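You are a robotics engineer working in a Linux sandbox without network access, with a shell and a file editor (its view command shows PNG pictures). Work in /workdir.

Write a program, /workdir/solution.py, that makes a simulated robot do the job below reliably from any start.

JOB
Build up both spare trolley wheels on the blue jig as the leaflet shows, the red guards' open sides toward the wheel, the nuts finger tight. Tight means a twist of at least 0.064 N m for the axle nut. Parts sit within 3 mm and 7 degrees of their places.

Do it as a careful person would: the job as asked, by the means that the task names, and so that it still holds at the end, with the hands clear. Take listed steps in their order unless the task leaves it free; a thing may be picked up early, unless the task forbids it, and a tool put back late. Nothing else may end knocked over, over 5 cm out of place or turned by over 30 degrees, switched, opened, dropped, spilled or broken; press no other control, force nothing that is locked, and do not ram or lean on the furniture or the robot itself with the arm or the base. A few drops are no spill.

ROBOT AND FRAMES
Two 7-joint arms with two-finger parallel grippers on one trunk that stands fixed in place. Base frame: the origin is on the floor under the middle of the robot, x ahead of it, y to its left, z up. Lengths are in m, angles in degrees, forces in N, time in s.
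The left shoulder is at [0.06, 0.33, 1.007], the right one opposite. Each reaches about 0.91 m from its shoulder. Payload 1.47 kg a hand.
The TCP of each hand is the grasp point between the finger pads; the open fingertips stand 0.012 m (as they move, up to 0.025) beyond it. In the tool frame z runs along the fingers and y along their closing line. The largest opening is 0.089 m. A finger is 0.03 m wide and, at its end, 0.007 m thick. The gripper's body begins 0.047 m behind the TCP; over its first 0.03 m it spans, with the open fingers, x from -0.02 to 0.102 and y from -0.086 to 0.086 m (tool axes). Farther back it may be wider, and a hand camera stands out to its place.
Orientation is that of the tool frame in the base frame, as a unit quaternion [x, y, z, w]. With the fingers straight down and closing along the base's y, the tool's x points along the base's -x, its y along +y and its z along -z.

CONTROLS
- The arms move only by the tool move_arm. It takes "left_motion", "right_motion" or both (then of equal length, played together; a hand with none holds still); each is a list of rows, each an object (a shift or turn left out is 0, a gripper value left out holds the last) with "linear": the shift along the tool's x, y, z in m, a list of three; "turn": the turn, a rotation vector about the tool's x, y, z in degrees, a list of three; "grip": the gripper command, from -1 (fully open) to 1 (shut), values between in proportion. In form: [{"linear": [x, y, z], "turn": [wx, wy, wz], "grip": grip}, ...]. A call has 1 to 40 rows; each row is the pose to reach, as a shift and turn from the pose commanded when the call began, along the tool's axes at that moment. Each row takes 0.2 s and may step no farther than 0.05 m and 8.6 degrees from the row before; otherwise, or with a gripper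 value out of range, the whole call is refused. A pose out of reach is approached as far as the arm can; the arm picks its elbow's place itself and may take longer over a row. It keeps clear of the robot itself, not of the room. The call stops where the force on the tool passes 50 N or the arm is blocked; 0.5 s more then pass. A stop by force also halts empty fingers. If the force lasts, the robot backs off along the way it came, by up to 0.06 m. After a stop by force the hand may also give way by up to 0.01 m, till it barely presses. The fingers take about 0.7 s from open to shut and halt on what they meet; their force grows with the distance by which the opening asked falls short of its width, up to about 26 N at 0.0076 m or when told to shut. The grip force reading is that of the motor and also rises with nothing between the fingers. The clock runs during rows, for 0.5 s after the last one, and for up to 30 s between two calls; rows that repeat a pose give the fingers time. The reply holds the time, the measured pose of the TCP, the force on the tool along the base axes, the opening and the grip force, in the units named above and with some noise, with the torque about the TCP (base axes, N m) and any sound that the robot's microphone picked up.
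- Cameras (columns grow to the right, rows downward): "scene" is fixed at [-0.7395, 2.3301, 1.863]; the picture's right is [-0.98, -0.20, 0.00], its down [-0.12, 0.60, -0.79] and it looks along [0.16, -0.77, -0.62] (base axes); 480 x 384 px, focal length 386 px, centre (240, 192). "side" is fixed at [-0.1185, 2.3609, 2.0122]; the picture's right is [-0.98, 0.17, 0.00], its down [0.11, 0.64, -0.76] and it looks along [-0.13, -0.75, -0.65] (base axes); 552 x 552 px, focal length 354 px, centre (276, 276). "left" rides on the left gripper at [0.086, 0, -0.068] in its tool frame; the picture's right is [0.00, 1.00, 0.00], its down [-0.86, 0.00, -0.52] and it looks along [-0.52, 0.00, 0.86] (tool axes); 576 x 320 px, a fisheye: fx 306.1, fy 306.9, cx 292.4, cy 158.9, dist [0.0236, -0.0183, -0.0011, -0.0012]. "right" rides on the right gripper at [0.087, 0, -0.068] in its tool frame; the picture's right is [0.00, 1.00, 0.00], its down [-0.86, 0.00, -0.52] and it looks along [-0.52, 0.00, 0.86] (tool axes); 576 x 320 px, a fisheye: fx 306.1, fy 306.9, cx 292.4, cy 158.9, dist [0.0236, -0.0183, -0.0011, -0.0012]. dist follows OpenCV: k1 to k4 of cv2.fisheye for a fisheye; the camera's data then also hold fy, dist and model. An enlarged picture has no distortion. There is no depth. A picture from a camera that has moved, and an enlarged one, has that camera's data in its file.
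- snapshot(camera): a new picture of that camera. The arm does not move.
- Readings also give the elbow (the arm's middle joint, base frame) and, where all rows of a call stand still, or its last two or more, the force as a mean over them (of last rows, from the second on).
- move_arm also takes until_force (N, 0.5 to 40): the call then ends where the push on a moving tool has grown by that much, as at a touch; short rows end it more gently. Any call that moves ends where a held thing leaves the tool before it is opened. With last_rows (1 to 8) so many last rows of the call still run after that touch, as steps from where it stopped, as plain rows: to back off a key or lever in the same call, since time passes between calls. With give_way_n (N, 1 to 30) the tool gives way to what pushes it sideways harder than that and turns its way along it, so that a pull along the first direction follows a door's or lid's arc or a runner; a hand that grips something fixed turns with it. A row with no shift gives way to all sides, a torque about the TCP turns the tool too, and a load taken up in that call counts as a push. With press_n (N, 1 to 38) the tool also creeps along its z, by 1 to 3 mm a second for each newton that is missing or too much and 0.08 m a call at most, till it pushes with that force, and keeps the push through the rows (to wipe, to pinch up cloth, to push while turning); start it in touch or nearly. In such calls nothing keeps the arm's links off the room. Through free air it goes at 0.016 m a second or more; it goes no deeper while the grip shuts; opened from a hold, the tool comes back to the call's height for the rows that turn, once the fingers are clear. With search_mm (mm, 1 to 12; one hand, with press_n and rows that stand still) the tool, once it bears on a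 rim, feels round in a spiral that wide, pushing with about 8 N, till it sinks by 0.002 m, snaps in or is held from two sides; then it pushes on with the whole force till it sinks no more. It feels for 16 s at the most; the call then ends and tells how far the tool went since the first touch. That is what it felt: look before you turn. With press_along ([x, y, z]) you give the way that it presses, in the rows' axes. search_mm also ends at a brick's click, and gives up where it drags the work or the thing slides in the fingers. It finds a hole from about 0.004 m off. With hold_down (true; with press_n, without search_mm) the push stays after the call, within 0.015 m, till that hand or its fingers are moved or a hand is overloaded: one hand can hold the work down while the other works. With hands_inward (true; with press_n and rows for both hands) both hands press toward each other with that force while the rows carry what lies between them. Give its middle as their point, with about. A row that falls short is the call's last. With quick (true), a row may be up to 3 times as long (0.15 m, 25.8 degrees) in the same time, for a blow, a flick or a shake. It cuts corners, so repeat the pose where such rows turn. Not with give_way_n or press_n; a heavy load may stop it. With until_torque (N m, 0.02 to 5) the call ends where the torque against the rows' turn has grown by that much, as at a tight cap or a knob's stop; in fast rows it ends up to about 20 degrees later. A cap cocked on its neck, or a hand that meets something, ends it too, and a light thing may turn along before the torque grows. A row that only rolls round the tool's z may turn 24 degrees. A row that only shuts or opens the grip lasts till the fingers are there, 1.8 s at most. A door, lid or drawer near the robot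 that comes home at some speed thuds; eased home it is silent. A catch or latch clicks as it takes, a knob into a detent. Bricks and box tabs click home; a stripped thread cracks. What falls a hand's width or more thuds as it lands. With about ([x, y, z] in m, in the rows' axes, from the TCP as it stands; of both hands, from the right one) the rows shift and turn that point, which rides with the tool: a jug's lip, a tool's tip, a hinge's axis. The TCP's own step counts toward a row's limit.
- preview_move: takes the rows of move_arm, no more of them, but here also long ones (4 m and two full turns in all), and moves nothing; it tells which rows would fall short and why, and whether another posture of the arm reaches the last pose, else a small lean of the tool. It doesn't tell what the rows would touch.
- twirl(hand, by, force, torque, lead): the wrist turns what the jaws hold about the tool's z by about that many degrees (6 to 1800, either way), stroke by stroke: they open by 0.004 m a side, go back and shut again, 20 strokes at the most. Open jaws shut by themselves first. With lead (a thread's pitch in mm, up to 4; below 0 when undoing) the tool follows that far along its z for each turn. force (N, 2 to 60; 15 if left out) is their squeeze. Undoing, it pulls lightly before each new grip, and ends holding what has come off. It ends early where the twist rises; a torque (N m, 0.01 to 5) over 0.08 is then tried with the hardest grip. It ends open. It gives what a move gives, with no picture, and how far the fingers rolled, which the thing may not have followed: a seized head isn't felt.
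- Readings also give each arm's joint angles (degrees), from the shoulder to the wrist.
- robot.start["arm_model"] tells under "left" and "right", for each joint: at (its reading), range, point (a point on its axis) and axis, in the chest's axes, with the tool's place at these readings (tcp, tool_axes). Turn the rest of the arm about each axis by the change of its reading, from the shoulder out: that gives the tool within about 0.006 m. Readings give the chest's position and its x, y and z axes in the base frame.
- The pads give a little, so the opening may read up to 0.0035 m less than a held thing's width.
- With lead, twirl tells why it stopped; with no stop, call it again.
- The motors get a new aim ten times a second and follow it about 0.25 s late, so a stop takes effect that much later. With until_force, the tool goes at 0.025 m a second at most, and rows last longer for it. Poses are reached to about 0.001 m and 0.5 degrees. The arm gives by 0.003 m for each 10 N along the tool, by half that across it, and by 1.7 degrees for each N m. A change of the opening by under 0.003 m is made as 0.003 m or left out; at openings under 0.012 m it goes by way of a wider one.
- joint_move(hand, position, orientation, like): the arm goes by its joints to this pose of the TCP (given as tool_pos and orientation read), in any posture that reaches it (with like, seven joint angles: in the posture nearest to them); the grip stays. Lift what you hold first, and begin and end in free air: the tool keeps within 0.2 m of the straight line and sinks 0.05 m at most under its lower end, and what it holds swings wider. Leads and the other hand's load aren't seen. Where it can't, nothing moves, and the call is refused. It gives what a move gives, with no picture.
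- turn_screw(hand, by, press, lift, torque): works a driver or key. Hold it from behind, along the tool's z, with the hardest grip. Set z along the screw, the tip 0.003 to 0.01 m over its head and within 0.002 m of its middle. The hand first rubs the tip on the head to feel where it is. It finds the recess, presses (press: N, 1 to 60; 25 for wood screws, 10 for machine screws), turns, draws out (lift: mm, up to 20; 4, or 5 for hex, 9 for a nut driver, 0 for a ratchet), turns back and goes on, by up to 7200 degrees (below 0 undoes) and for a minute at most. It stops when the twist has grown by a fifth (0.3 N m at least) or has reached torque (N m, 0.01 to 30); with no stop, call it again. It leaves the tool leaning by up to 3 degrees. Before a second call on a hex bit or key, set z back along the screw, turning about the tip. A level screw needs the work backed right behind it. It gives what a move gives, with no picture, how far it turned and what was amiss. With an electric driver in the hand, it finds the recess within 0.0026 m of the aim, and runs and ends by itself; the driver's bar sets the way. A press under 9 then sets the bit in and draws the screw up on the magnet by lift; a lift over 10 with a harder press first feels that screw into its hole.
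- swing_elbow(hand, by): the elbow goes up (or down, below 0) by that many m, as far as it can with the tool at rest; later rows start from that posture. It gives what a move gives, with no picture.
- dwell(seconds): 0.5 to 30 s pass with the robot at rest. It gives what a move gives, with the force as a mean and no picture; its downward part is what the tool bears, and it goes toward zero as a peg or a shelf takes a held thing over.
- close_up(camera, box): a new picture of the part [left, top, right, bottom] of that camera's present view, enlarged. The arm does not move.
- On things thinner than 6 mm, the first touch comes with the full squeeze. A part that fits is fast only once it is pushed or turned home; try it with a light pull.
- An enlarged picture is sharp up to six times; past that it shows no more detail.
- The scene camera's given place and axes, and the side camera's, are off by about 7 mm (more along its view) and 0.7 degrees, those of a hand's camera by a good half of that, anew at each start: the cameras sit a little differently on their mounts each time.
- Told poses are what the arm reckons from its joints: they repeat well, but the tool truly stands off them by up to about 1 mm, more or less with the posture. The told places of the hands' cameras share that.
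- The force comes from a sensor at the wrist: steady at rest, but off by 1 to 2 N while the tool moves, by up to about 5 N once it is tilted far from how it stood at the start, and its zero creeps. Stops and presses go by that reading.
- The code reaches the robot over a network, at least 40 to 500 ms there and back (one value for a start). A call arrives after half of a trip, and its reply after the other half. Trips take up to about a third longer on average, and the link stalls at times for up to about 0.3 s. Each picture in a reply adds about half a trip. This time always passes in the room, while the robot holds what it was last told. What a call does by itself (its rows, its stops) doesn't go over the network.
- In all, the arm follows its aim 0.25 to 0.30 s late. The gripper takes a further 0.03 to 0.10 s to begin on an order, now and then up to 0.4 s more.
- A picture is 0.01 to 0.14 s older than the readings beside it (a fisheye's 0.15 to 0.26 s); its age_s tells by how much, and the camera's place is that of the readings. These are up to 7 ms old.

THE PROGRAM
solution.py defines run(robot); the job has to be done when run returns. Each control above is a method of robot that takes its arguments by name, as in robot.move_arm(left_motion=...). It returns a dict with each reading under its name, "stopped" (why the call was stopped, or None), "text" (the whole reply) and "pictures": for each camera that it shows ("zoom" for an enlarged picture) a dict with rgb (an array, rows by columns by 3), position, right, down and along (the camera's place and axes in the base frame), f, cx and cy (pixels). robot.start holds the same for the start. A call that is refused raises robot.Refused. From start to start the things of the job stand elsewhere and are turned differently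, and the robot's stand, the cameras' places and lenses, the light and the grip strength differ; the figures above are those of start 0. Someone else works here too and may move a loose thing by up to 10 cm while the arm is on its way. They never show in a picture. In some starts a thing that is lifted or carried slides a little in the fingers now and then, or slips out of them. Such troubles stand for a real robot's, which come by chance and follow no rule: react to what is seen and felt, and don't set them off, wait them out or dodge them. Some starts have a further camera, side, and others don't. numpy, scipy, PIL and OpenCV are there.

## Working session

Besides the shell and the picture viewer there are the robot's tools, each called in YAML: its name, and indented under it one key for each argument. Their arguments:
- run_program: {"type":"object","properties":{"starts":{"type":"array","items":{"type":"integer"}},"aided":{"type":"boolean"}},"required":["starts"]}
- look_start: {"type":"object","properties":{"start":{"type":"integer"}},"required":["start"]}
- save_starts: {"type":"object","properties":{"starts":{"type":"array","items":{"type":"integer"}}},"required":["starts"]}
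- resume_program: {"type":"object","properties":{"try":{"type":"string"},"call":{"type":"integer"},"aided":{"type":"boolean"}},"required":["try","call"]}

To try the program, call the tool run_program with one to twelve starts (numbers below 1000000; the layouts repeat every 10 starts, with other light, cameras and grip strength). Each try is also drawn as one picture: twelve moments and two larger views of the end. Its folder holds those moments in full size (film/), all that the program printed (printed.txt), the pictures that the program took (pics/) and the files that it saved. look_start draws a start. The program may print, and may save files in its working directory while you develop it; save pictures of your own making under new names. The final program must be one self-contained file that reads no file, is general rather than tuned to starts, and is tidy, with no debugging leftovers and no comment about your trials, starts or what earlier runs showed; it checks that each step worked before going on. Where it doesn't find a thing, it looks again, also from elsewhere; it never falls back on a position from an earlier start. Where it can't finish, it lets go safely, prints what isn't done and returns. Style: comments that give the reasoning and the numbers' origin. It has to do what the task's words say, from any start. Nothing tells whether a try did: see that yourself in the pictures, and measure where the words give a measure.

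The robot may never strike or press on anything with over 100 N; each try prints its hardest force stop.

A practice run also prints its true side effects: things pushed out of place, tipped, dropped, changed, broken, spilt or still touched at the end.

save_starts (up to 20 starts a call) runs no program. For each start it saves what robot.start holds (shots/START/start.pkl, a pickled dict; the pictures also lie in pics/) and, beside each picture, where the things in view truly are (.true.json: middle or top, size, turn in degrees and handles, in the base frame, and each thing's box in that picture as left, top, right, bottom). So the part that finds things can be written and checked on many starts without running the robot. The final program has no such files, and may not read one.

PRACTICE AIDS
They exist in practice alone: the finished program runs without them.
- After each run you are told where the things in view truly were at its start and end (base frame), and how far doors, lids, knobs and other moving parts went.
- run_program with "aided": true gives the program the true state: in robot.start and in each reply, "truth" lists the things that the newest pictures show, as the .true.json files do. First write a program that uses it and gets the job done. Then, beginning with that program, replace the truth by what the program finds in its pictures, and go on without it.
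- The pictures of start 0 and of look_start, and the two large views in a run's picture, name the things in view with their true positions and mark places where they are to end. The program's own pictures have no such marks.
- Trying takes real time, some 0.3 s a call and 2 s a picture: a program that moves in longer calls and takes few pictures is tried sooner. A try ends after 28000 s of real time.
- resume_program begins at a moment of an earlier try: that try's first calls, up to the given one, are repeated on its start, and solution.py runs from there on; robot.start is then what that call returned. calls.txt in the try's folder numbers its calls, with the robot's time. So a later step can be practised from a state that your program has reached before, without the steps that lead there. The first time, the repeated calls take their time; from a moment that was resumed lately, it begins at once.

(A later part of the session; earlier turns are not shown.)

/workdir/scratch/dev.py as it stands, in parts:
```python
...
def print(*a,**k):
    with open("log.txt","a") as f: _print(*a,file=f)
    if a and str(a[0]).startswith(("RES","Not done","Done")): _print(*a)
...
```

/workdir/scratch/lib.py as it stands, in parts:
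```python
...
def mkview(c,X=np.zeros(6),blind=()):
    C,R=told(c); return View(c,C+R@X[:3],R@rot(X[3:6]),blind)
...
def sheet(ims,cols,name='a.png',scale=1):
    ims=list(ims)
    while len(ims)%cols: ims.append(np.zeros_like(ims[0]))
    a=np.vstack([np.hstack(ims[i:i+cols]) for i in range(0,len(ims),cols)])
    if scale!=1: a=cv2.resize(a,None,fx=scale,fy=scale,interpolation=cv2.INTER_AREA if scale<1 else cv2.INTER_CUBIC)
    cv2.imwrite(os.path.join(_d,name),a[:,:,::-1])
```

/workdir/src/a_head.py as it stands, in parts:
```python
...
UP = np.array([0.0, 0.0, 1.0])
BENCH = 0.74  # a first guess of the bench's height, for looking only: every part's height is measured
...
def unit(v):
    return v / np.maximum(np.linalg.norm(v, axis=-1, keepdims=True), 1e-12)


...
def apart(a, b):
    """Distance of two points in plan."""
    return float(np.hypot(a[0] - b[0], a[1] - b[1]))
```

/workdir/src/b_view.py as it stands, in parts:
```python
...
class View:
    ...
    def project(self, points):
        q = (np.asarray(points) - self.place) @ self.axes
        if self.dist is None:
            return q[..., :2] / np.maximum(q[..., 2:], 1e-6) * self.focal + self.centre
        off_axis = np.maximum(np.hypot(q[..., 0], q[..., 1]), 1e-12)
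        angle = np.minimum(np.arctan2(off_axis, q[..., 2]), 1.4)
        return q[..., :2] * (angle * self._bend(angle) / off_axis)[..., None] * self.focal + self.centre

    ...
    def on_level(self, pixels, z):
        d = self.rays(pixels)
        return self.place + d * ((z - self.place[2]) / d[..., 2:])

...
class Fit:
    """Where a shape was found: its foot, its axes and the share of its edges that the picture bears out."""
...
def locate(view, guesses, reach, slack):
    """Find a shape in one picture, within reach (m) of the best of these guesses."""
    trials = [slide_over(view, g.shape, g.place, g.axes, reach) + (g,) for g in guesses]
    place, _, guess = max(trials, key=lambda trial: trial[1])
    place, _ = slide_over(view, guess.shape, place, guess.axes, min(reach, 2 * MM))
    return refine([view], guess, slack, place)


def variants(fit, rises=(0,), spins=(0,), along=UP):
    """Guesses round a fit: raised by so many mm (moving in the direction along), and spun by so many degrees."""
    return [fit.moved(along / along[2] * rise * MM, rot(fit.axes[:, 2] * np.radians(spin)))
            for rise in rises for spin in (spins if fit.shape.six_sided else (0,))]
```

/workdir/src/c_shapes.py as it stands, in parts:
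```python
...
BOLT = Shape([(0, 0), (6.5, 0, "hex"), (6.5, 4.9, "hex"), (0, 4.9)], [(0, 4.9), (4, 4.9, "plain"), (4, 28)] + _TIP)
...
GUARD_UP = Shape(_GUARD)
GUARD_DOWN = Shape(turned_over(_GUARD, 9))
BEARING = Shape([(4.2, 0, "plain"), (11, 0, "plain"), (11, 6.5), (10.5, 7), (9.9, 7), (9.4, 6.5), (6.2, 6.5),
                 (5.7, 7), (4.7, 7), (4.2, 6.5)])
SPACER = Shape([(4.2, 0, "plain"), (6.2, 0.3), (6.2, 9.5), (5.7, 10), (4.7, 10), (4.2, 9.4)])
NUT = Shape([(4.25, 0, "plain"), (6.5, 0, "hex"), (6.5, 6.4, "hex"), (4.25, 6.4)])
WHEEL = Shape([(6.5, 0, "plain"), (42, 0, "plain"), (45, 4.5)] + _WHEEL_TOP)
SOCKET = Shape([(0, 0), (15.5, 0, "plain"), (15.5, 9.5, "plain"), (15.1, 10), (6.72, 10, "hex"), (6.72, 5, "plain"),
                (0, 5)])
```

```bash
cd /workdir && cat scratch/xcommon.py scratch/x4.py; grep -n "def calibrate" -A48 runs/011_start0/solution.py
```

```text
def truth(robot,name): return [np.array(t['centre']) for t in robot.start['truth'] if t['name']==name]
def home(a):
    p=np.array([0.5,0.28 if a.side=='left' else -0.3,0.95]); ax=hand_axes(0,0)
    a.take(a.robot.joint_move(hand=a.side,position=p.tolist(),orientation=Rotation.from_matrix(ax).as_quat().tolist(),like=[10,15,0,95,0,80,10]))
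def arms(robot):
    L,R=Arm(robot,'left'),Arm(robot,'right')
    L.mount_error=np.array([ 0.00024528,  0.00232099, -0.00184163, -0.00045078,  0.00023262, -0.00134131])
    R.mount_error=np.array([ 0.00325798, -0.00214033, -0.00124244, -0.00010237,  0.00080128,  0.00006009])
    return L,R
def anchor(lean,width):
    return np.array([min(0,-0.015+0.003/max(np.sin(np.radians(lean)),1e-3)),0,finger_length(width)])
def travel(a,p,ax,z=0.85):
    a.go((at_height(a.aim,max(z,a.aim[2])),a.aim_axes),(at_height(p,max(z,p[2])),ax),(p,ax))
def look(a,shape,foot,name,reach=0.006,zs=0.0007,ts=0,axes=np.eye(3),yaws=None,view=None):
    v=view or a.close_view(foot+UP*shape.height/2,max(shape.radius,shape.height/2)+reach+0.002)
    f=locate(v,shape,foot,reach,axes,yaws=yaws or (range(0,60,6) if shape.six_sided else (0,)),z_slack=zs,tilt_slack=ts)
    dbg(v,[(shape,f)],name); return f
def pick(a,shape,foot,width,cover,heading,lean,name,clear=0.012):
    ax=hand_axes(heading,lean); A=anchor(lean,width)
    tcp=lambda foot:foot+UP*(shape.height-cover)-ax@A
    a.go((at_height(a.aim,max(0.85,a.aim[2])),a.aim_axes),(at_height(tcp(foot),0.85),ax),(tcp(foot)+UP*(cover+0.012),ax),grip=grip_for(width+clear))
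    f=look(a,shape,foot,name)
    a.go((tcp(f.place)+UP*(cover+0.004),ax),rest=0)
    a.go((tcp(f.place),ax),step=0.004,until_force=6,rest=0)
    a.play([(a.aim,a.aim_axes)]*3,grip=1)
    rel=a.axes.T@(f.place-a.place),a.axes.T@f.axes
    a.rise(0.015,step=0.008)
    return rel
def inhand(a,shape,rel,name,ts=3):
    p,ax=a.place+a.axes@rel[0],a.axes@rel[1]
    f=look(a,shape,p,name,0.004,0.001,ts,ax,(0,))
    new=a.axes.T@(f.place-a.place),a.axes.T@f.axes
    print('   in hand',(rel[0]*1000).round(2),(new[0]*1000).round(2),Rotation.from_matrix(new[1]@rel[1].T).as_rotvec(degrees=True).round(1))
    return new

def least_lean(a,points,width):
    for lean in np.arange(0,60,1.0):
        if all(a.spare_reach(p-hand_axes(a.heading_to(p),lean)@anchor(lean,width),hand_axes(a.heading_to(p),lean))>0.008 for p in points): break
    return lean
def place(a,shape,rel,foot,seat,release,lean,width,name,below=None):
    h=a.heading_to(foot); ax=hand_axes(h,lean); tcp=lambda p:p-ax@rel[0]
    tip=foot+UP*BOLT.height; back=rot_z(h)@[shape.radius+0.012,0,0]
    travel(a,tcp(tip+UP*0.008-back),ax)
    v=a.close_view(tip-UP*0.005,0.02)
    e=look(a,BOLT_END,foot,name+'_end',0.003,0.0003,view=v)
    rel=inhand(a,shape,rel,name+'_held')
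    # lowest point on the axis
    low=shape.height-0.003 if shape is GUARD_DOWN else 0
    tip=e.place+UP*BOLT.height
    a.go((tcp(tip+UP*0.008),ax),(tcp(tip+UP*0.003),ax),rest=1)
    print('off',((a.place+a.axes@rel[0]-tip)*1000).round(2))
    a.go((tcp(tip-UP*(0.004+low)),ax),(tcp(e.place+UP*release),ax),step=0.0015,until_force=4,rest=0)
    print('off',((a.place+a.axes@rel[0]-e.place-UP*seat)*1000).round(2))
    a.set_fingers(width+0.008)
    a.go((a.aim+UP*(tip[2]+0.032-a.aim[2]),ax),(at_height(a.aim-rot_z(h)@[0.02,0,0],tip[2]+0.035),ax))
    v=a.close_view(foot+UP*(seat+0.012),max(shape.radius+0.006,0.025))
    f=look(a,shape,e.place+UP*seat,name+'_done',0.003,0.001,2,view=v); e2=look(a,BOLT_END,e.place,name+'_end2',0.003,0.0003,view=v)
    print('seated',((f.place-e2.place-UP*seat)*1000).round(2))
def truth(robot,name): return [np.array(t['centre']) for t in robot.start['truth'] if t['name']==name]
def home(a):
    p=np.array([0.5,0.28 if a.side=='left' else -0.3,0.95]); ax=hand_axes(0,0)
    a.take(a.robot.joint_move(hand=a.side,position=p.tolist(),orientation=Rotation.from_matrix(ax).as_quat().tolist(),like=[10,15,0,95,0,80,10]))
def arms(robot):
    L,R=Arm(robot,'left'),Arm(robot,'right')
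    L.mount_error=np.array([ 0.00024528,  0.00232099, -0.00184163, -0.00045078,  0.00023262, -0.00134131])
    R.mount_error=np.array([ 0.00325798, -0.00214033, -0.00124244, -0.00010237,  0.00080128,  0.00006009])
    return L,R
def anchor(lean,width):
    return np.array([min(0,-0.015+0.003/max(np.sin(np.radians(lean)),1e-3)),0,finger_length(width)])
def travel(a,p,ax,z=0.85):
    a.go((at_height(a.aim,max(z,a.aim[2])),a.aim_axes),(at_height(p,max(z,p[2])),ax),(p,ax))
def look(a,shape,foot,name,reach=0.006,zs=0.0007,ts=0,axes=np.eye(3),yaws=None,view=None):
    v=view or a.close_view(foot+UP*shape.height/2,max(shape.radius,shape.height/2)+reach+0.002)
    f=locate(v,shape,foot,reach,axes,yaws=yaws or (range(0,60,6) if shape.six_sided else (0,)),z_slack=zs,tilt_slack=ts)
    dbg(v,[(shape,f)],name); return f
def pick(a,shape,foot,width,cover,heading,lean,name,clear=0.012):
    ax=hand_axes(heading,lean); A=anchor(lean,width)
    tcp=lambda foot:foot+UP*(shape.height-cover)-ax@A
    a.go((at_height(a.aim,max(0.85,a.aim[2])),a.aim_axes),(at_height(tcp(foot),0.85),ax),(tcp(foot)+UP*(cover+0.012),ax),grip=grip_for(width+clear))
    f=look(a,shape,foot,name)
    a.go((tcp(f.place)+UP*(cover+0.004),ax),rest=0)
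    a.go((tcp(f.place),ax),step=0.004,until_force=6,rest=0)
    a.play([(a.aim,a.aim_axes)]*3,grip=1)
    rel=a.axes.T@(f.place-a.place),a.axes.T@f.axes
    a.rise(0.015,step=0.008)
    return rel
def inhand(a,shape,rel,name,ts=3):
    p,ax=a.place+a.axes@rel[0],a.axes@rel[1]
    f=look(a,shape,p,name,0.004,0.001,ts,ax,(0,))
    new=a.axes.T@(f.place-a.place),a.axes.T@f.axes
    print('   in hand',(rel[0]*1000).round(2),(new[0]*1000).round(2),Rotation.from_matrix(new[1]@rel[1].T).as_rotvec(degrees=True).round(1))
    return new

def least_lean(a,points,width):
    for lean in np.arange(0,60,1.0):
        if all(a.spare_reach(p-hand_axes(a.heading_to(p),lean)@anchor(lean,width),hand_axes(a.heading_to(p),lean))>0.008 for p in points): break
    return lean
def place(a,shape,rel,foot,seat,release,lean,width,name,below=None):
    h=a.heading_to(foot); ax=hand_axes(h,lean); tcp=lambda p:p-ax@rel[0]
    tip=foot+UP*BOLT.height; back=rot_z(h)@[shape.radius+0.012,0,0]
    travel(a,tcp(tip+UP*0.008-back),ax)
    v=a.close_view(tip-UP*0.005,0.02)
    e=look(a,BOLT_END,foot,name+'_end',0.003,0.0003,view=v)
    rel=inhand(a,shape,rel,name+'_held')
    # lowest point on the axis
    low=shape.height-0.003 if shape is GUARD_DOWN else 0
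    tip=e.place+UP*BOLT.height
    a.go((tcp(tip+UP*0.008),ax),(tcp(tip+UP*0.003),ax),rest=1)
    print('off',((a.place+a.axes@rel[0]-tip)*1000).round(2))
    a.go((tcp(tip-UP*(0.004+low)),ax),(tcp(e.place+UP*release),ax),step=0.0015,until_force=4,rest=0)
    print('off',((a.place+a.axes@rel[0]-e.place-UP*seat)*1000).round(2))
    a.set_fingers(width+0.008)
    a.go((a.aim+UP*(tip[2]+0.032-a.aim[2]),ax),(at_height(a.aim-rot_z(h)@[0.02,0,0],tip[2]+0.035),ax))
    v=a.close_view(foot+UP*(seat+0.012),max(shape.radius+0.006,0.025))
    f=look(a,shape,e.place+UP*seat,name+'_done',0.003,0.001,2,view=v); e2=look(a,BOLT_END,e.place,name+'_end2',0.003,0.0003,view=v)
    print('seated',((f.place-e2.place-UP*seat)*1000).round(2))
def run(robot):
    L,R=arms(robot)
    L.go((np.array([0.62,0.2,0.86]),hand_axes(-10,0))); v=L.close_view(np.array([0.669,0.192,0.76]),0.06); dbg(v,[],'fallen'); home(L)
    s=np.array([0.685,0.030,0.760]); p=np.array([0.704,-0.325,0.758])
    R.set_fingers(0.025)
    rel=pick(R,NUT,p,0.013,0.0045,-20,0,'nut')
    a=R; h=a.heading_to(s); ax=hand_axes(h,0); tcp=lambda p:p-ax@rel[0]
    tip=s+UP*BOLT.height; back=rot_z(h)@[0.018,0,0]
    travel(a,tcp(tip+UP*0.006-back),ax,0.84)
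    e=look(a,BOLT_END,s,'end',0.003,0.0003); rel=inhand(a,NUT,rel,'held'); tip=e.place+UP*BOLT.height
    a.go((tcp(tip+UP*0.004),ax),(tcp(tip+UP*0.002),ax)); print('spare',a.spare_reach(a.aim,ax),a.read('joint angles'))
    print('off',((a.place+a.axes@rel[0]-tip)*1000).round(2))
    a.go((tcp(tip-UP*0.006),ax),step=0.0007,until_force=3,rest=0)
    print('off',((a.place+a.axes@rel[0]-tip)*1000).round(2))
    for k in range(3):
        r=a.take(robot.twirl(hand='right',by=1800,force=15,torque=0.1,lead=1.25)); print(r['text']); print([k for k in r])
        print('off',((a.place+a.axes@rel[0]-tip)*1000).round(2))
        v=a.close_view(tip,0.02); look(a,NUT,s+UP*0.036,'nut',0.004,0.002,view=v); look(a,BOLT_END,s,'end',0.003,0.0003,view=v)
    a.set_fingers(0.03); a.go((a.aim+UP*0.012,a.aim_axes),(a.aim+UP*0.015-back,a.aim_axes))
    v=a.close_view(tip,0.02); look(a,NUT,s+UP*0.036,'nut',0.004,0.002,view=v); look(a,BOLT_END,s,'end',0.003,0.0003,view=v)
456:    def calibrate(self, shape, foot):
457-        """Find how the camera really sits by looking at one standing part from several sides."""
458-        heading, top = self.heading_to(foot), foot + UP * shape.height
459-        sights = []
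460-        for turn, back, aside, above in ((0, 25, 0, 50), (0, 65, 0, 55), (0, 30, 35, 50), (0, 30, -35, 50),
461-                                         (65, 0, 0, 50), (130, 0, 0, 50), (-65, 0, 0, 50), (-130, 0, 0, 50)):
462-            axes = hand_axes(heading + turn, 0)
463-            goal = top - axes @ np.array([back, aside, above]) * MM
464-            self.go((goal, hand_axes(heading + max(-10, min(10, turn)), 0)), (goal, axes)) if turn == -65 else self.go((goal, axes))
465-            picture = self.close_picture(top, shape.radius + (0.008 if sights else 0.014))
466-            view = self.view_of(picture)
467-            foot = top - UP * shape.height
468-            fit = max((locate(view, shape, foot + UP * dz, 0.006 if len(sights) > 4 else 0.015, z_slack=0.003)
469-                       for dz in (np.arange(-10, 11, 2.5) * MM if not sights else [0])), key=lambda f: f.support)
470-            print('calib',turn,(fit.place*1000).round(2),round(fit.support,2))
471-            if fit.support > 0.4:
472-                sights.append((*self.told_camera(picture), view.axes.T @ (fit.place + UP * shape.height - view.place)))
473-
474-                def misses(x):
475-                    gaps = [(c + a @ (x[:3] + rot(x[3:6]) @ q) - x[6:], a @ unit(q)) for c, a, q in sights]
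476-                    return np.concatenate([(g - 0.6 * ray * (ray @ g)) / 0.00015 for g, ray in gaps])
477-
478-                solved = least_squares(lambda x: np.r_[misses(x), x[:3] / 0.004, x[3:6] / 0.007, (x[8] - top[2]) / 0.0003],
479-                                       np.r_[self.mount_error, top], x_scale=MM)
480-                self.mount_error, top = solved.x[:6], solved.x[6:]
481-        print('mount',(self.mount_error[:3]*1000).round(2),np.degrees(self.mount_error[3:]).round(3),top,(misses(solved.x)*0.15).round(2))
482-        self.go((self.aim, hand_axes(heading, 0)))
483-        return top - UP * shape.height
484-
485-import pickle
486-def home(a):
487-    p=np.array([0.47,0.36 if a.side=='left' else -0.36,0.97]); ax=hand_axes(0,0)
488-    a.take(a.robot.joint_move(hand=a.side,position=p.tolist(),orientation=Rotation.from_matrix(ax).as_quat().tolist(),like=[10,15,0,95,0,80,10]))
489-    print(a.read('joint angles'))
490-def run(robot):
491-    L,R=Arm(robot,'left'),Arm(robot,'right')
492-    home(L);home(R); log=[]
493-    for a,ys in ((R,(-0.42,-0.18)),(L,(0.27,0.04))):
494-        ax=hand_axes(0,31)
495-        for x,y in ((0.52,ys[0]),(0.76,ys[0]),(0.76,ys[1]),(0.52,ys[1])):
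496-            a.go((np.array([x,y,1.10])-ax@a.mount[0],ax),step=0.045)
497-            r=robot.snapshot(camera=a.side); print(a.read('joint angles'))
498-            log.append(dict(pic=r['pictures'][a.side],blind=a.finger_boxes(),truth=r.get('truth')))
499-        a.go((np.array([0.47,0.36 if a.side=='left' else -0.36,0.97]),hand_axes(0,0)),step=0.045); print(a.read('joint angles'))
500-    pickle.dump(log,open('log.pkl','wb'))
501-
502-# ======== development hooks
503-import pickle as _pk
504-np.set_printoptions(suppress=True,linewidth=200)
```

View /workdir/start0/pics/000_scene.png

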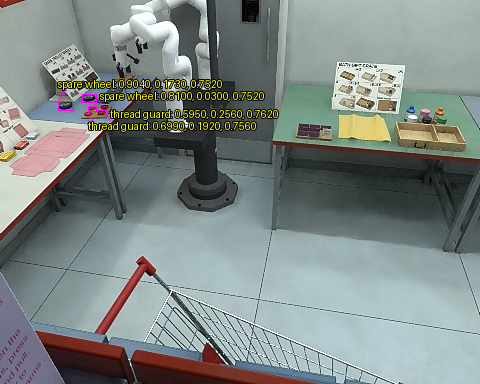

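```bash
cd /workdir/scratch && cat > t11.py <<'EOF'
from lib import *
log,T=pickle.load(open('../runs/014_start19/log.pkl','rb'))
for t in T: print(t['name'],t['centre'],t.get('size'),{k:v for k,v in t.items() if k not in('name','centre','size','box','boxes')})
sheet([e['pic']['rgb'] for e in log],3)
for e in log: print([(k,(s*1000).round(),i,round(inc)) for k,s,i,inc in e['items']])
EOF
python3 t11.py | cut -c1-420; grep -o "E-\?0\.[0-9]*" ../runs/014_start19/log.txt | tr '\n' ' '
```

```text
axle bolt [0.593, -0.227, 0.761] [0.013, 0.015, 0.042] {'yaw': -105.0, 'tilt': 0, 'foot_top_z': [0.74, 0.782]}
thread guard [0.585, 0.176, 0.762] [0.052, 0.052, 0.009] {'yaw': 16.0, 'tilt': 0, 'foot_top_z': [0.758, 0.767]}
thread guard [0.668, 0.2, 0.756] [0.052, 0.052, 0.009] {'yaw': 16.0, 'tilt': 180, 'foot_top_z': [0.752, 0.761]}
ball bearing [0.612, -0.353, 0.761] [0.022, 0.022, 0.007] {'yaw': 0.0, 'tilt': 0, 'foot_top_z': [0.758, 0.765]}
ball bearing [0.613, -0.409, 0.761] [0.022, 0.022, 0.007] {'yaw': 0.0, 'tilt': 0, 'foot_top_z': [0.758, 0.765]}
brass spacer [0.67, -0.353, 0.763] [0.012, 0.012, 0.01] {'yaw': 0.0, 'tilt': 0, 'foot_top_z': [0.758, 0.768]}
spare wheel [0.849, -0.001, 0.752] [0.09, 0.09, 0.024] {'yaw': -95.0, 'tilt': 0, 'foot_top_z': [0.74, 0.764]}
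axle bolt [0.703, -0.515, 0.771] [0.013, 0.015, 0.042] {'yaw': 45.0, 'tilt': 0, 'foot_top_z': [0.75, 0.792]}
thread guard [0.609, 0.094, 0.762] [0.052, 0.052, 0.009] {'yaw': 16.0, 'tilt': 0, 'foot_top_z': [0.758, 0.767]}
thread guard [0.692, 0.118, 0.756] [0.052, 0.052, 0.009] {'yaw': 16.0, 'tilt': 180, 'foot_top_z': [0.752, 0.761]}
ball bearing [0.613, -0.465, 0.761] [0.022, 0.022, 0.007] {'yaw': 0.0, 'tilt': 0, 'foot_top_z': [0.758, 0.765]}
ball bearing [0.614, -0.521, 0.761] [0.022, 0.022, 0.007] {'yaw': 0.0, 'tilt': 0, 'foot_top_z': [0.758, 0.765]}
brass spacer [0.671, -0.409, 0.763] [0.012, 0.012, 0.01] {'yaw': 0.0, 'tilt': 0, 'foot_top_z': [0.758, 0.768]}
spare wheel [0.896, 0.143, 0.752] [0.09, 0.09, 0.024] {'yaw': 34.0, 'tilt': 0, 'foot_top_z': [0.74, 0.764]}
axle nut [0.671, -0.465, 0.761] [0.013, 0.015, 0.006] {'yaw': 0.0, 'tilt': 0, 'foot_top_z': [0.758, 0.764]}
axle nut [0.672, -0.521, 0.761] [0.013, 0.015, 0.006] {'yaw': 0.0, 'tilt': 0, 'foot_top_z': [0.758, 0.764]}
[('ring', array([851.,  -5., 750.]), 0, 41), ('speck', array([ 673., -407.,  750.]), 1, 21), ('speck', array([700., -63., 750.]), 2, 35), ('speck', array([ 699., -192.,  750.]), 3, 19), ('speck', array([ 672., -350.,  750.]), 4, 16), ('speck', array([ 679., -189.,  750.]), 3, 21), ('speck', array([ 620., -355.,  750.]), 5, 23), ('speck', array([ 587., -217.,  750.]), 6, 29), ('speck', array([ 631., -407.,  750.]), 7,
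[('speck', array([677., -69., 750.]), 0, 34), ('speck', array([ 674., -409.,  750.]), 1, 18), ('speck', array([ 678., -188.,  750.]), 2, 19), ('speck', array([ 674., -352.,  750.]), 3, 10), ('speck', array([ 621., -408.,  750.]), 4, 17), ('speck', array([ 707., -524.,  750.]), 5, 34), ('speck', array([ 618., -513.,  750.]), 6, 31), ('speck', array([ 613., -357.,  750.]), 7, 10), ('speck', array([ 591., -218.,  750.])
[('red', array([611., 100., 750.]), 0, 30), ('speck', array([ 673., -412.,  750.]), 1, 42), ('speck', array([ 673., -356.,  750.]), 2, 36), ('speck', array([583., 206., 750.]), 3, 42), ('speck', array([679., -73., 750.]), 4, 8), ('speck', array([ 682., -186.,  750.]), 5, 15), ('speck', array([ 607., -410.,  750.]), 6, 42), ('speck', array([693.,  95., 750.]), 7, 30), ('speck', array([ 621., -353.,  750.]), 8, 36), ('
[('red', array([697., 120., 750.]), 0, 33), ('ring', array([900., 138., 750.]), 1, 38), ('ring', array([852.,  -4., 750.]), 2, 21), ('speck', array([ 673., -355.,  750.]), 3, 37), ('speck', array([682., 177., 750.]), 0, 39), ('speck', array([679., -59., 750.]), 4, 14), ('speck', array([697., -58., 750.]), 4, 12), ('speck', array([ 698., -191.,  750.]), 5, 17), ('speck', array([ 731., -405.,  750.]), 6, 41), ('speck',
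[('red', array([690., 120., 750.]), 0, 13), ('red', array([603.,  94., 750.]), 1, 24), ('red', array([668., 196., 750.]), 2, 23), ('ring', array([892., 138., 750.]), 3, 23), ('ring', array([850.,  -3., 750.]), 4, 19)]
[('red', array([667., 202., 750.]), 0, 20), ('red', array([607.,  94., 750.]), 1, 6), ('red', array([582., 180., 750.]), 2, 18)]
[('red', array([606.,  87., 750.]), 0, 27), ('red', array([691., 115., 750.]), 1, 24), ('red', array([581., 173., 750.]), 2, 16), ('red', array([666., 199., 750.]), 3, 11)]
[('red', array([665., 200., 750.]), 0, 18), ('red', array([582., 176., 750.]), 1, 29), ('ring', array([849.,  -1., 750.]), 2, 38), ('ring', array([892., 146., 750.]), 3, 27)]
E0.331 E-0.312 E-0.300 E-0.334 E-0.289 E-0.254 E-0.318 E-0.318 E0.287 E0.300 E0.321 E0.330 E0.328 E0.328 
```

View /workdir/scratch/a.png

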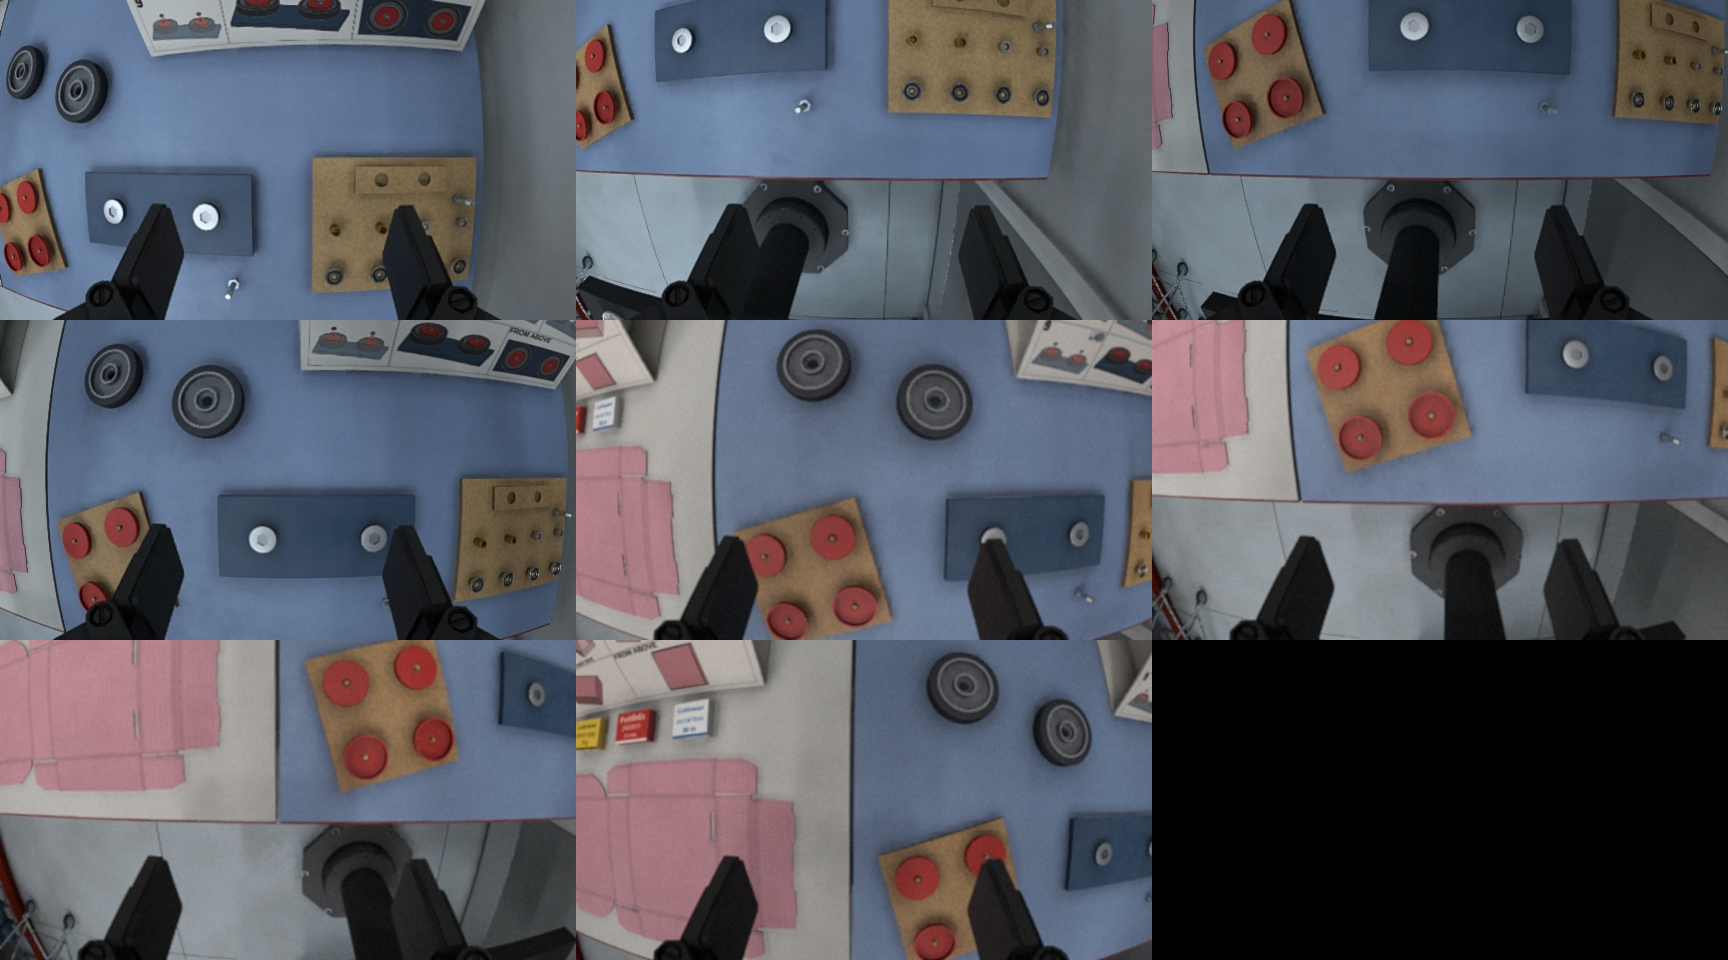

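```bash
cd /workdir/scratch && cat > t12.py <<'EOF'
from lib import *
import time
SH=dict(bolt=BOLT,bear=BEARING,spac=SPACER,nut=NUT,sock=SOCKET,gup=GUARD_UP,gdn=GUARD_DOWN,whl=WHEEL)
def tname(t):
    n=t['name']
    return {'axle bolt':'bolt','ball bearing':'bear','brass spacer':'spac','axle nut':'nut','spare wheel':'whl'}.get(n) or ('gup' if t['tilt']<90 else 'gdn')
def tryshape(v,shape,spot,reach):
    ray=unit(spot-v.place)
    g=Fit(shape,spot+ray*((BENCH+shape.height/2-spot[2])/ray[2])-UP*shape.height/2,np.eye(3))
    return locate(v,variants(g,(0,9,18),range(0,60,15),ray),reach,(0.02,0.006,0))
res=[]
for s in sys.argv[1:]:
    log,T=pickle.load(open(f'../runs/014_start{s}/log.pkl','rb'))
    for n,e in enumerate(log):
        vs=[mkview(p,blind=e['blind']) for p in e['pics']]
        for k,spot,i,inc in e['items']:
            v=vs[i]; t0=time.time()
            names={'red':['gup','gdn'],'ring':['whl'],'speck':['bolt','bear','spac','nut','sock']}[k]
            fits={m:tryshape(v,SH[m],spot,0.016 if m!='bolt' else 0.02) for m in names}
            near=min(T,key=lambda t:apart(v.on_level(v.project(np.array(t['centre'])),0.75),spot)); d=apart(v.on_level(v.project(np.array(near['centre'])),0.75),spot)
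            tn=tname(near) if d<0.022 else '-'
            best=max(fits,key=lambda m:fits[m].support)
            err=(fits[tn].middle-near['centre'])*1000 if tn in fits else ''
            print(s,n,k[:2],(spot[:2]*1000).round().astype(int),round(inc),tn,best,' '.join('%.2f'%f.support for f in fits.values()),np.round(err) if tn in fits else '','%.1fs'%(time.time()-t0))
EOF
python3 t12.py 19
```

```text
19 0 ri [851  -5] 41 whl whl 0.65 [ 4.  4. -9.] 0.2s
19 0 sp [ 673 -407] 21 spac spac 0.17 0.23 0.57 0.32 0.11 [ 4.  4. -9.] 0.3s
19 0 sp [700 -63] 35 - sock 0.12 0.09 0.22 0.34 0.81  0.3s
19 0 sp [ 699 -192] 19 - sock 0.18 0.10 0.19 0.37 0.77  0.3s
19 0 sp [ 672 -350] 16 spac spac 0.14 0.24 0.64 0.27 0.11 [  4.   4. -11.] 0.3s
19 0 sp [ 679 -189] 21 - sock 0.20 0.10 0.17 0.37 0.77  0.2s
19 0 sp [ 620 -355] 23 bear bear 0.22 0.55 0.49 0.28 0.22 [ 5.  4. -9.] 0.3s
19 0 sp [ 587 -217] 29 bolt bolt 0.74 0.11 0.15 0.22 0.11 [ 5.  3. -8.] 0.3s
19 0 sp [ 631 -407] 26 - spac 0.14 0.48 0.49 0.27 0.14  0.3s
19 0 sp [ 702 -524] 33 bolt bolt 0.62 0.08 0.17 0.40 0.14 [ 3.  3. -9.] 0.3s
19 0 sp [ 729 -401] 17 - nut 0.15 0.10 0.21 0.22 0.13  0.3s
19 0 sp [ 731 -462] 25 - nut 0.16 0.12 0.15 0.24 0.18  0.3s
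19 0 sp [ 612 -404] 27 bear spac 0.15 0.49 0.49 0.30 0.13 [ 4.  4. -9.] 0.1s
19 0 sp [ 920 -510] 37 - nut 0.23 0.18 0.15 0.26 0.21  0.2s
19 0 sp [ 681 -509] 33 - nut 0.16 0.13 0.32 0.75 0.31  0.1s
19 0 sp [ 608 -223] 26 bolt bolt 0.74 0.12 0.21 0.44 0.11 [ 5.  3. -8.] 0.1s
19 0 sp [ 710 -507] 31 - bolt 0.53 0.10 0.18 0.43 0.24  0.1s
19 0 sp [ 564 -433] 34 - nut 0.08 0.07 0.07 0.12 0.10  0.2s
19 0 sp [ 925 -544] 40 - bolt 0.22 0.09 0.10 0.13 0.13  0.1s
19 0 sp [ 899 -493] 34 - bolt 0.16 0.12 0.13 0.07 0.15  0.1s
19 1 sp [677 -69] 34 - sock 0.13 0.13 0.16 0.15 0.78  0.2s
19 1 sp [ 674 -409] 18 spac spac 0.16 0.23 0.56 0.29 0.10 [ 1.  4. -9.] 0.2s
19 1 sp [ 678 -188] 19 - sock 0.18 0.11 0.11 0.31 0.65  0.2s
19 1 sp [ 674 -352] 10 spac spac 0.26 0.28 0.73 0.26 0.10 [  1.   4. -10.] 0.2s
19 1 sp [ 621 -408] 17 bear bear 0.13 0.49 0.43 0.23 0.24 [  0.   2. -14.] 0.2s
19 1 sp [ 707 -524] 34 bolt bolt 0.56 0.08 0.15 0.30 0.10 [  1.   2. -10.] 0.2s
19 1 sp [ 618 -513] 31 bear spac 0.14 0.62 0.65 0.46 0.23 [ 1.  3. -9.] 0.2s
19 1 sp [ 613 -357] 10 bear bear 0.37 0.53 0.42 0.20 0.22 [ 1.  4. -9.] 0.3s
19 1 sp [ 591 -218] 15 bolt bolt 0.70 0.11 0.25 0.41 0.12 [ 1.  3. -7.] 0.3s
19 1 sp [ 674 -514] 32 nut nut 0.24 0.14 0.28 0.71 0.29 [ 1.  6. -6.] 0.1s
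19 1 sp [ 707 -508] 32 bolt bolt 0.54 0.11 0.17 0.43 0.24 [ 0.  5. -5.] 0.1s
19 2 re [611 100] 30 gup gup 0.81 0.37 [  1.   4. -11.] 0.1s
19 2 sp [ 673 -412] 42 spac spac 0.14 0.18 0.72 0.51 0.13 [  2.   0. -13.] 0.1s
19 2 sp [ 673 -356] 36 spac spac 0.13 0.12 0.70 0.47 0.15 [  2.   3. -10.] 0.2s
19 2 sp [583 206] 42 gup sock 0.13 0.06 0.15 0.13 0.18  0.2s
19 2 sp [679 -73] 8 - sock 0.18 0.11 0.24 0.33 0.73  0.2s
19 2 sp [ 682 -186] 15 - sock 0.15 0.10 0.18 0.28 0.68  0.2s
19 2 sp [ 607 -410] 42 bear bear 0.15 0.65 0.55 0.40 0.25 [  1.   2. -11.] 0.2s
19 2 sp [693  95] 30 - sock 0.15 0.10 0.08 0.11 0.17  0.2s
19 2 sp [ 621 -353] 36 bear bear 0.15 0.65 0.62 0.46 0.24 [  1.   1. -11.] 0.2s
19 2 sp [ 619 -394] 40 - bear 0.11 0.65 0.54 0.42 0.26  0.1s
19 2 sp [ 593 -228] 21 bolt bolt 0.61 0.12 0.18 0.34 0.11 [ 1.  4. -7.] 0.3s
19 2 sp [589  46] 24 - bolt 0.15 0.10 0.12 0.14 0.11  0.3s
19 2 sp [644 210] 41 - nut 0.16 0.09 0.12 0.21 0.14  0.1s
19 2 sp [ 590 -314] 32 - sock 0.10 0.11 0.13 0.15 0.15  0.3s
19 2 sp [660  75] 27 - bolt 0.16 0.07 0.07 0.08 0.10  0.1s
19 3 re [697 120] 33 gdn gdn 0.33 0.76 [  4.   4. -11.] 0.1s
19 3 ri [900 138] 38 whl whl 0.66 [ 4.  3. -9.] 0.1s
19 3 ri [852  -4] 21 whl whl 0.70 [ 3.  3. -9.] 0.2s
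19 3 sp [ 673 -355] 37 spac spac 0.11 0.24 0.69 0.44 0.09 [  3.   2. -13.] 0.2s
19 3 sp [682 177] 39 - bolt 0.14 0.10 0.13 0.14 0.14  0.1s
19 3 sp [679 -59] 14 - sock 0.17 0.13 0.16 0.31 0.68  0.3s
19 3 sp [697 -58] 12 - sock 0.14 0.12 0.17 0.31 0.67  0.2s
19 3 sp [ 698 -191] 17 - sock 0.22 0.09 0.13 0.20 0.68  0.3s
19 3 sp [ 731 -405] 41 - nut 0.16 0.17 0.20 0.26 0.18  0.2s
19 3 sp [724  82] 28 - nut 0.12 0.09 0.07 0.18 0.17  0.2s
19 3 sp [ 592 -225] 31 bolt nut 0.24 0.07 0.16 0.30 0.11 [11.  9.  6.] 0.2s
19 3 sp [703  62] 26 - nut 0.15 0.18 0.01 0.32 0.27  0.1s
19 3 sp [ 609 -219] 29 - nut 0.28 0.08 0.17 0.30 0.16  0.1s
19 3 sp [ 733 -367] 37 - nut 0.16 0.08 0.13 0.22 0.19  0.1s
19 3 sp [ 702 -230] 22 - bolt 0.34 0.08 0.09 0.25 0.17  0.3s
19 3 sp [723 161] 37 - nut 0.11 0.07 0.09 0.15 0.13  0.1s
19 3 sp [ 893 -386] 42 - nut 0.19 0.12 0.10 0.26 0.19  0.2s
19 4 re [690 120] 13 gdn gdn 0.30 0.78 [-2.  1. -2.] 0.2s
19 4 re [603  94] 24 gup gup 0.72 0.30 [-2.  1. -2.] 0.2s
19 4 re [668 196] 23 gdn gdn 0.30 0.69 [-2.  2. -3.] 0.2s
19 4 ri [892 138] 23 whl whl 0.66 [-2. -1. -3.] 0.2s
19 4 ri [850  -3] 19 whl whl 0.69 [-3. -0. -1.] 0.2s
19 5 re [667 202] 20 gdn gdn 0.25 0.80 [-2.  0. -3.] 0.2s
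19 5 re [607  94] 6 gup gup 0.81 0.37 [-2. -0. -1.] 0.2s
19 5 re [582 180] 18 gup gup 0.76 0.36 [-2.  0. -3.] 0.2s
19 6 re [606  87] 27 gup gup 0.77 0.28 [-3. -0.  1.] 0.2s
19 6 re [691 115] 24 gdn gdn 0.24 0.70 [-3. -0.  0.] 0.2s
19 6 re [581 173] 16 gup gup 0.75 0.31 [-3.  0. -0.] 0.2s
19 6 re [666 199] 11 gdn gdn 0.21 0.79 [-3.  0. -1.] 0.2s
19 7 re [665 200] 18 gdn gdn 0.24 0.74 [-2.  1. -1.] 0.2s
19 7 re [582 176] 29 gup gup 0.72 0.31 [-2.  1. -1.] 0.2s
19 7 ri [849  -1] 38 whl whl 0.66 [-4. -0.  1.] 0.1s
19 7 ri [892 146] 27 whl whl 0.65 [-3. -1. -1.] 0.2s
```

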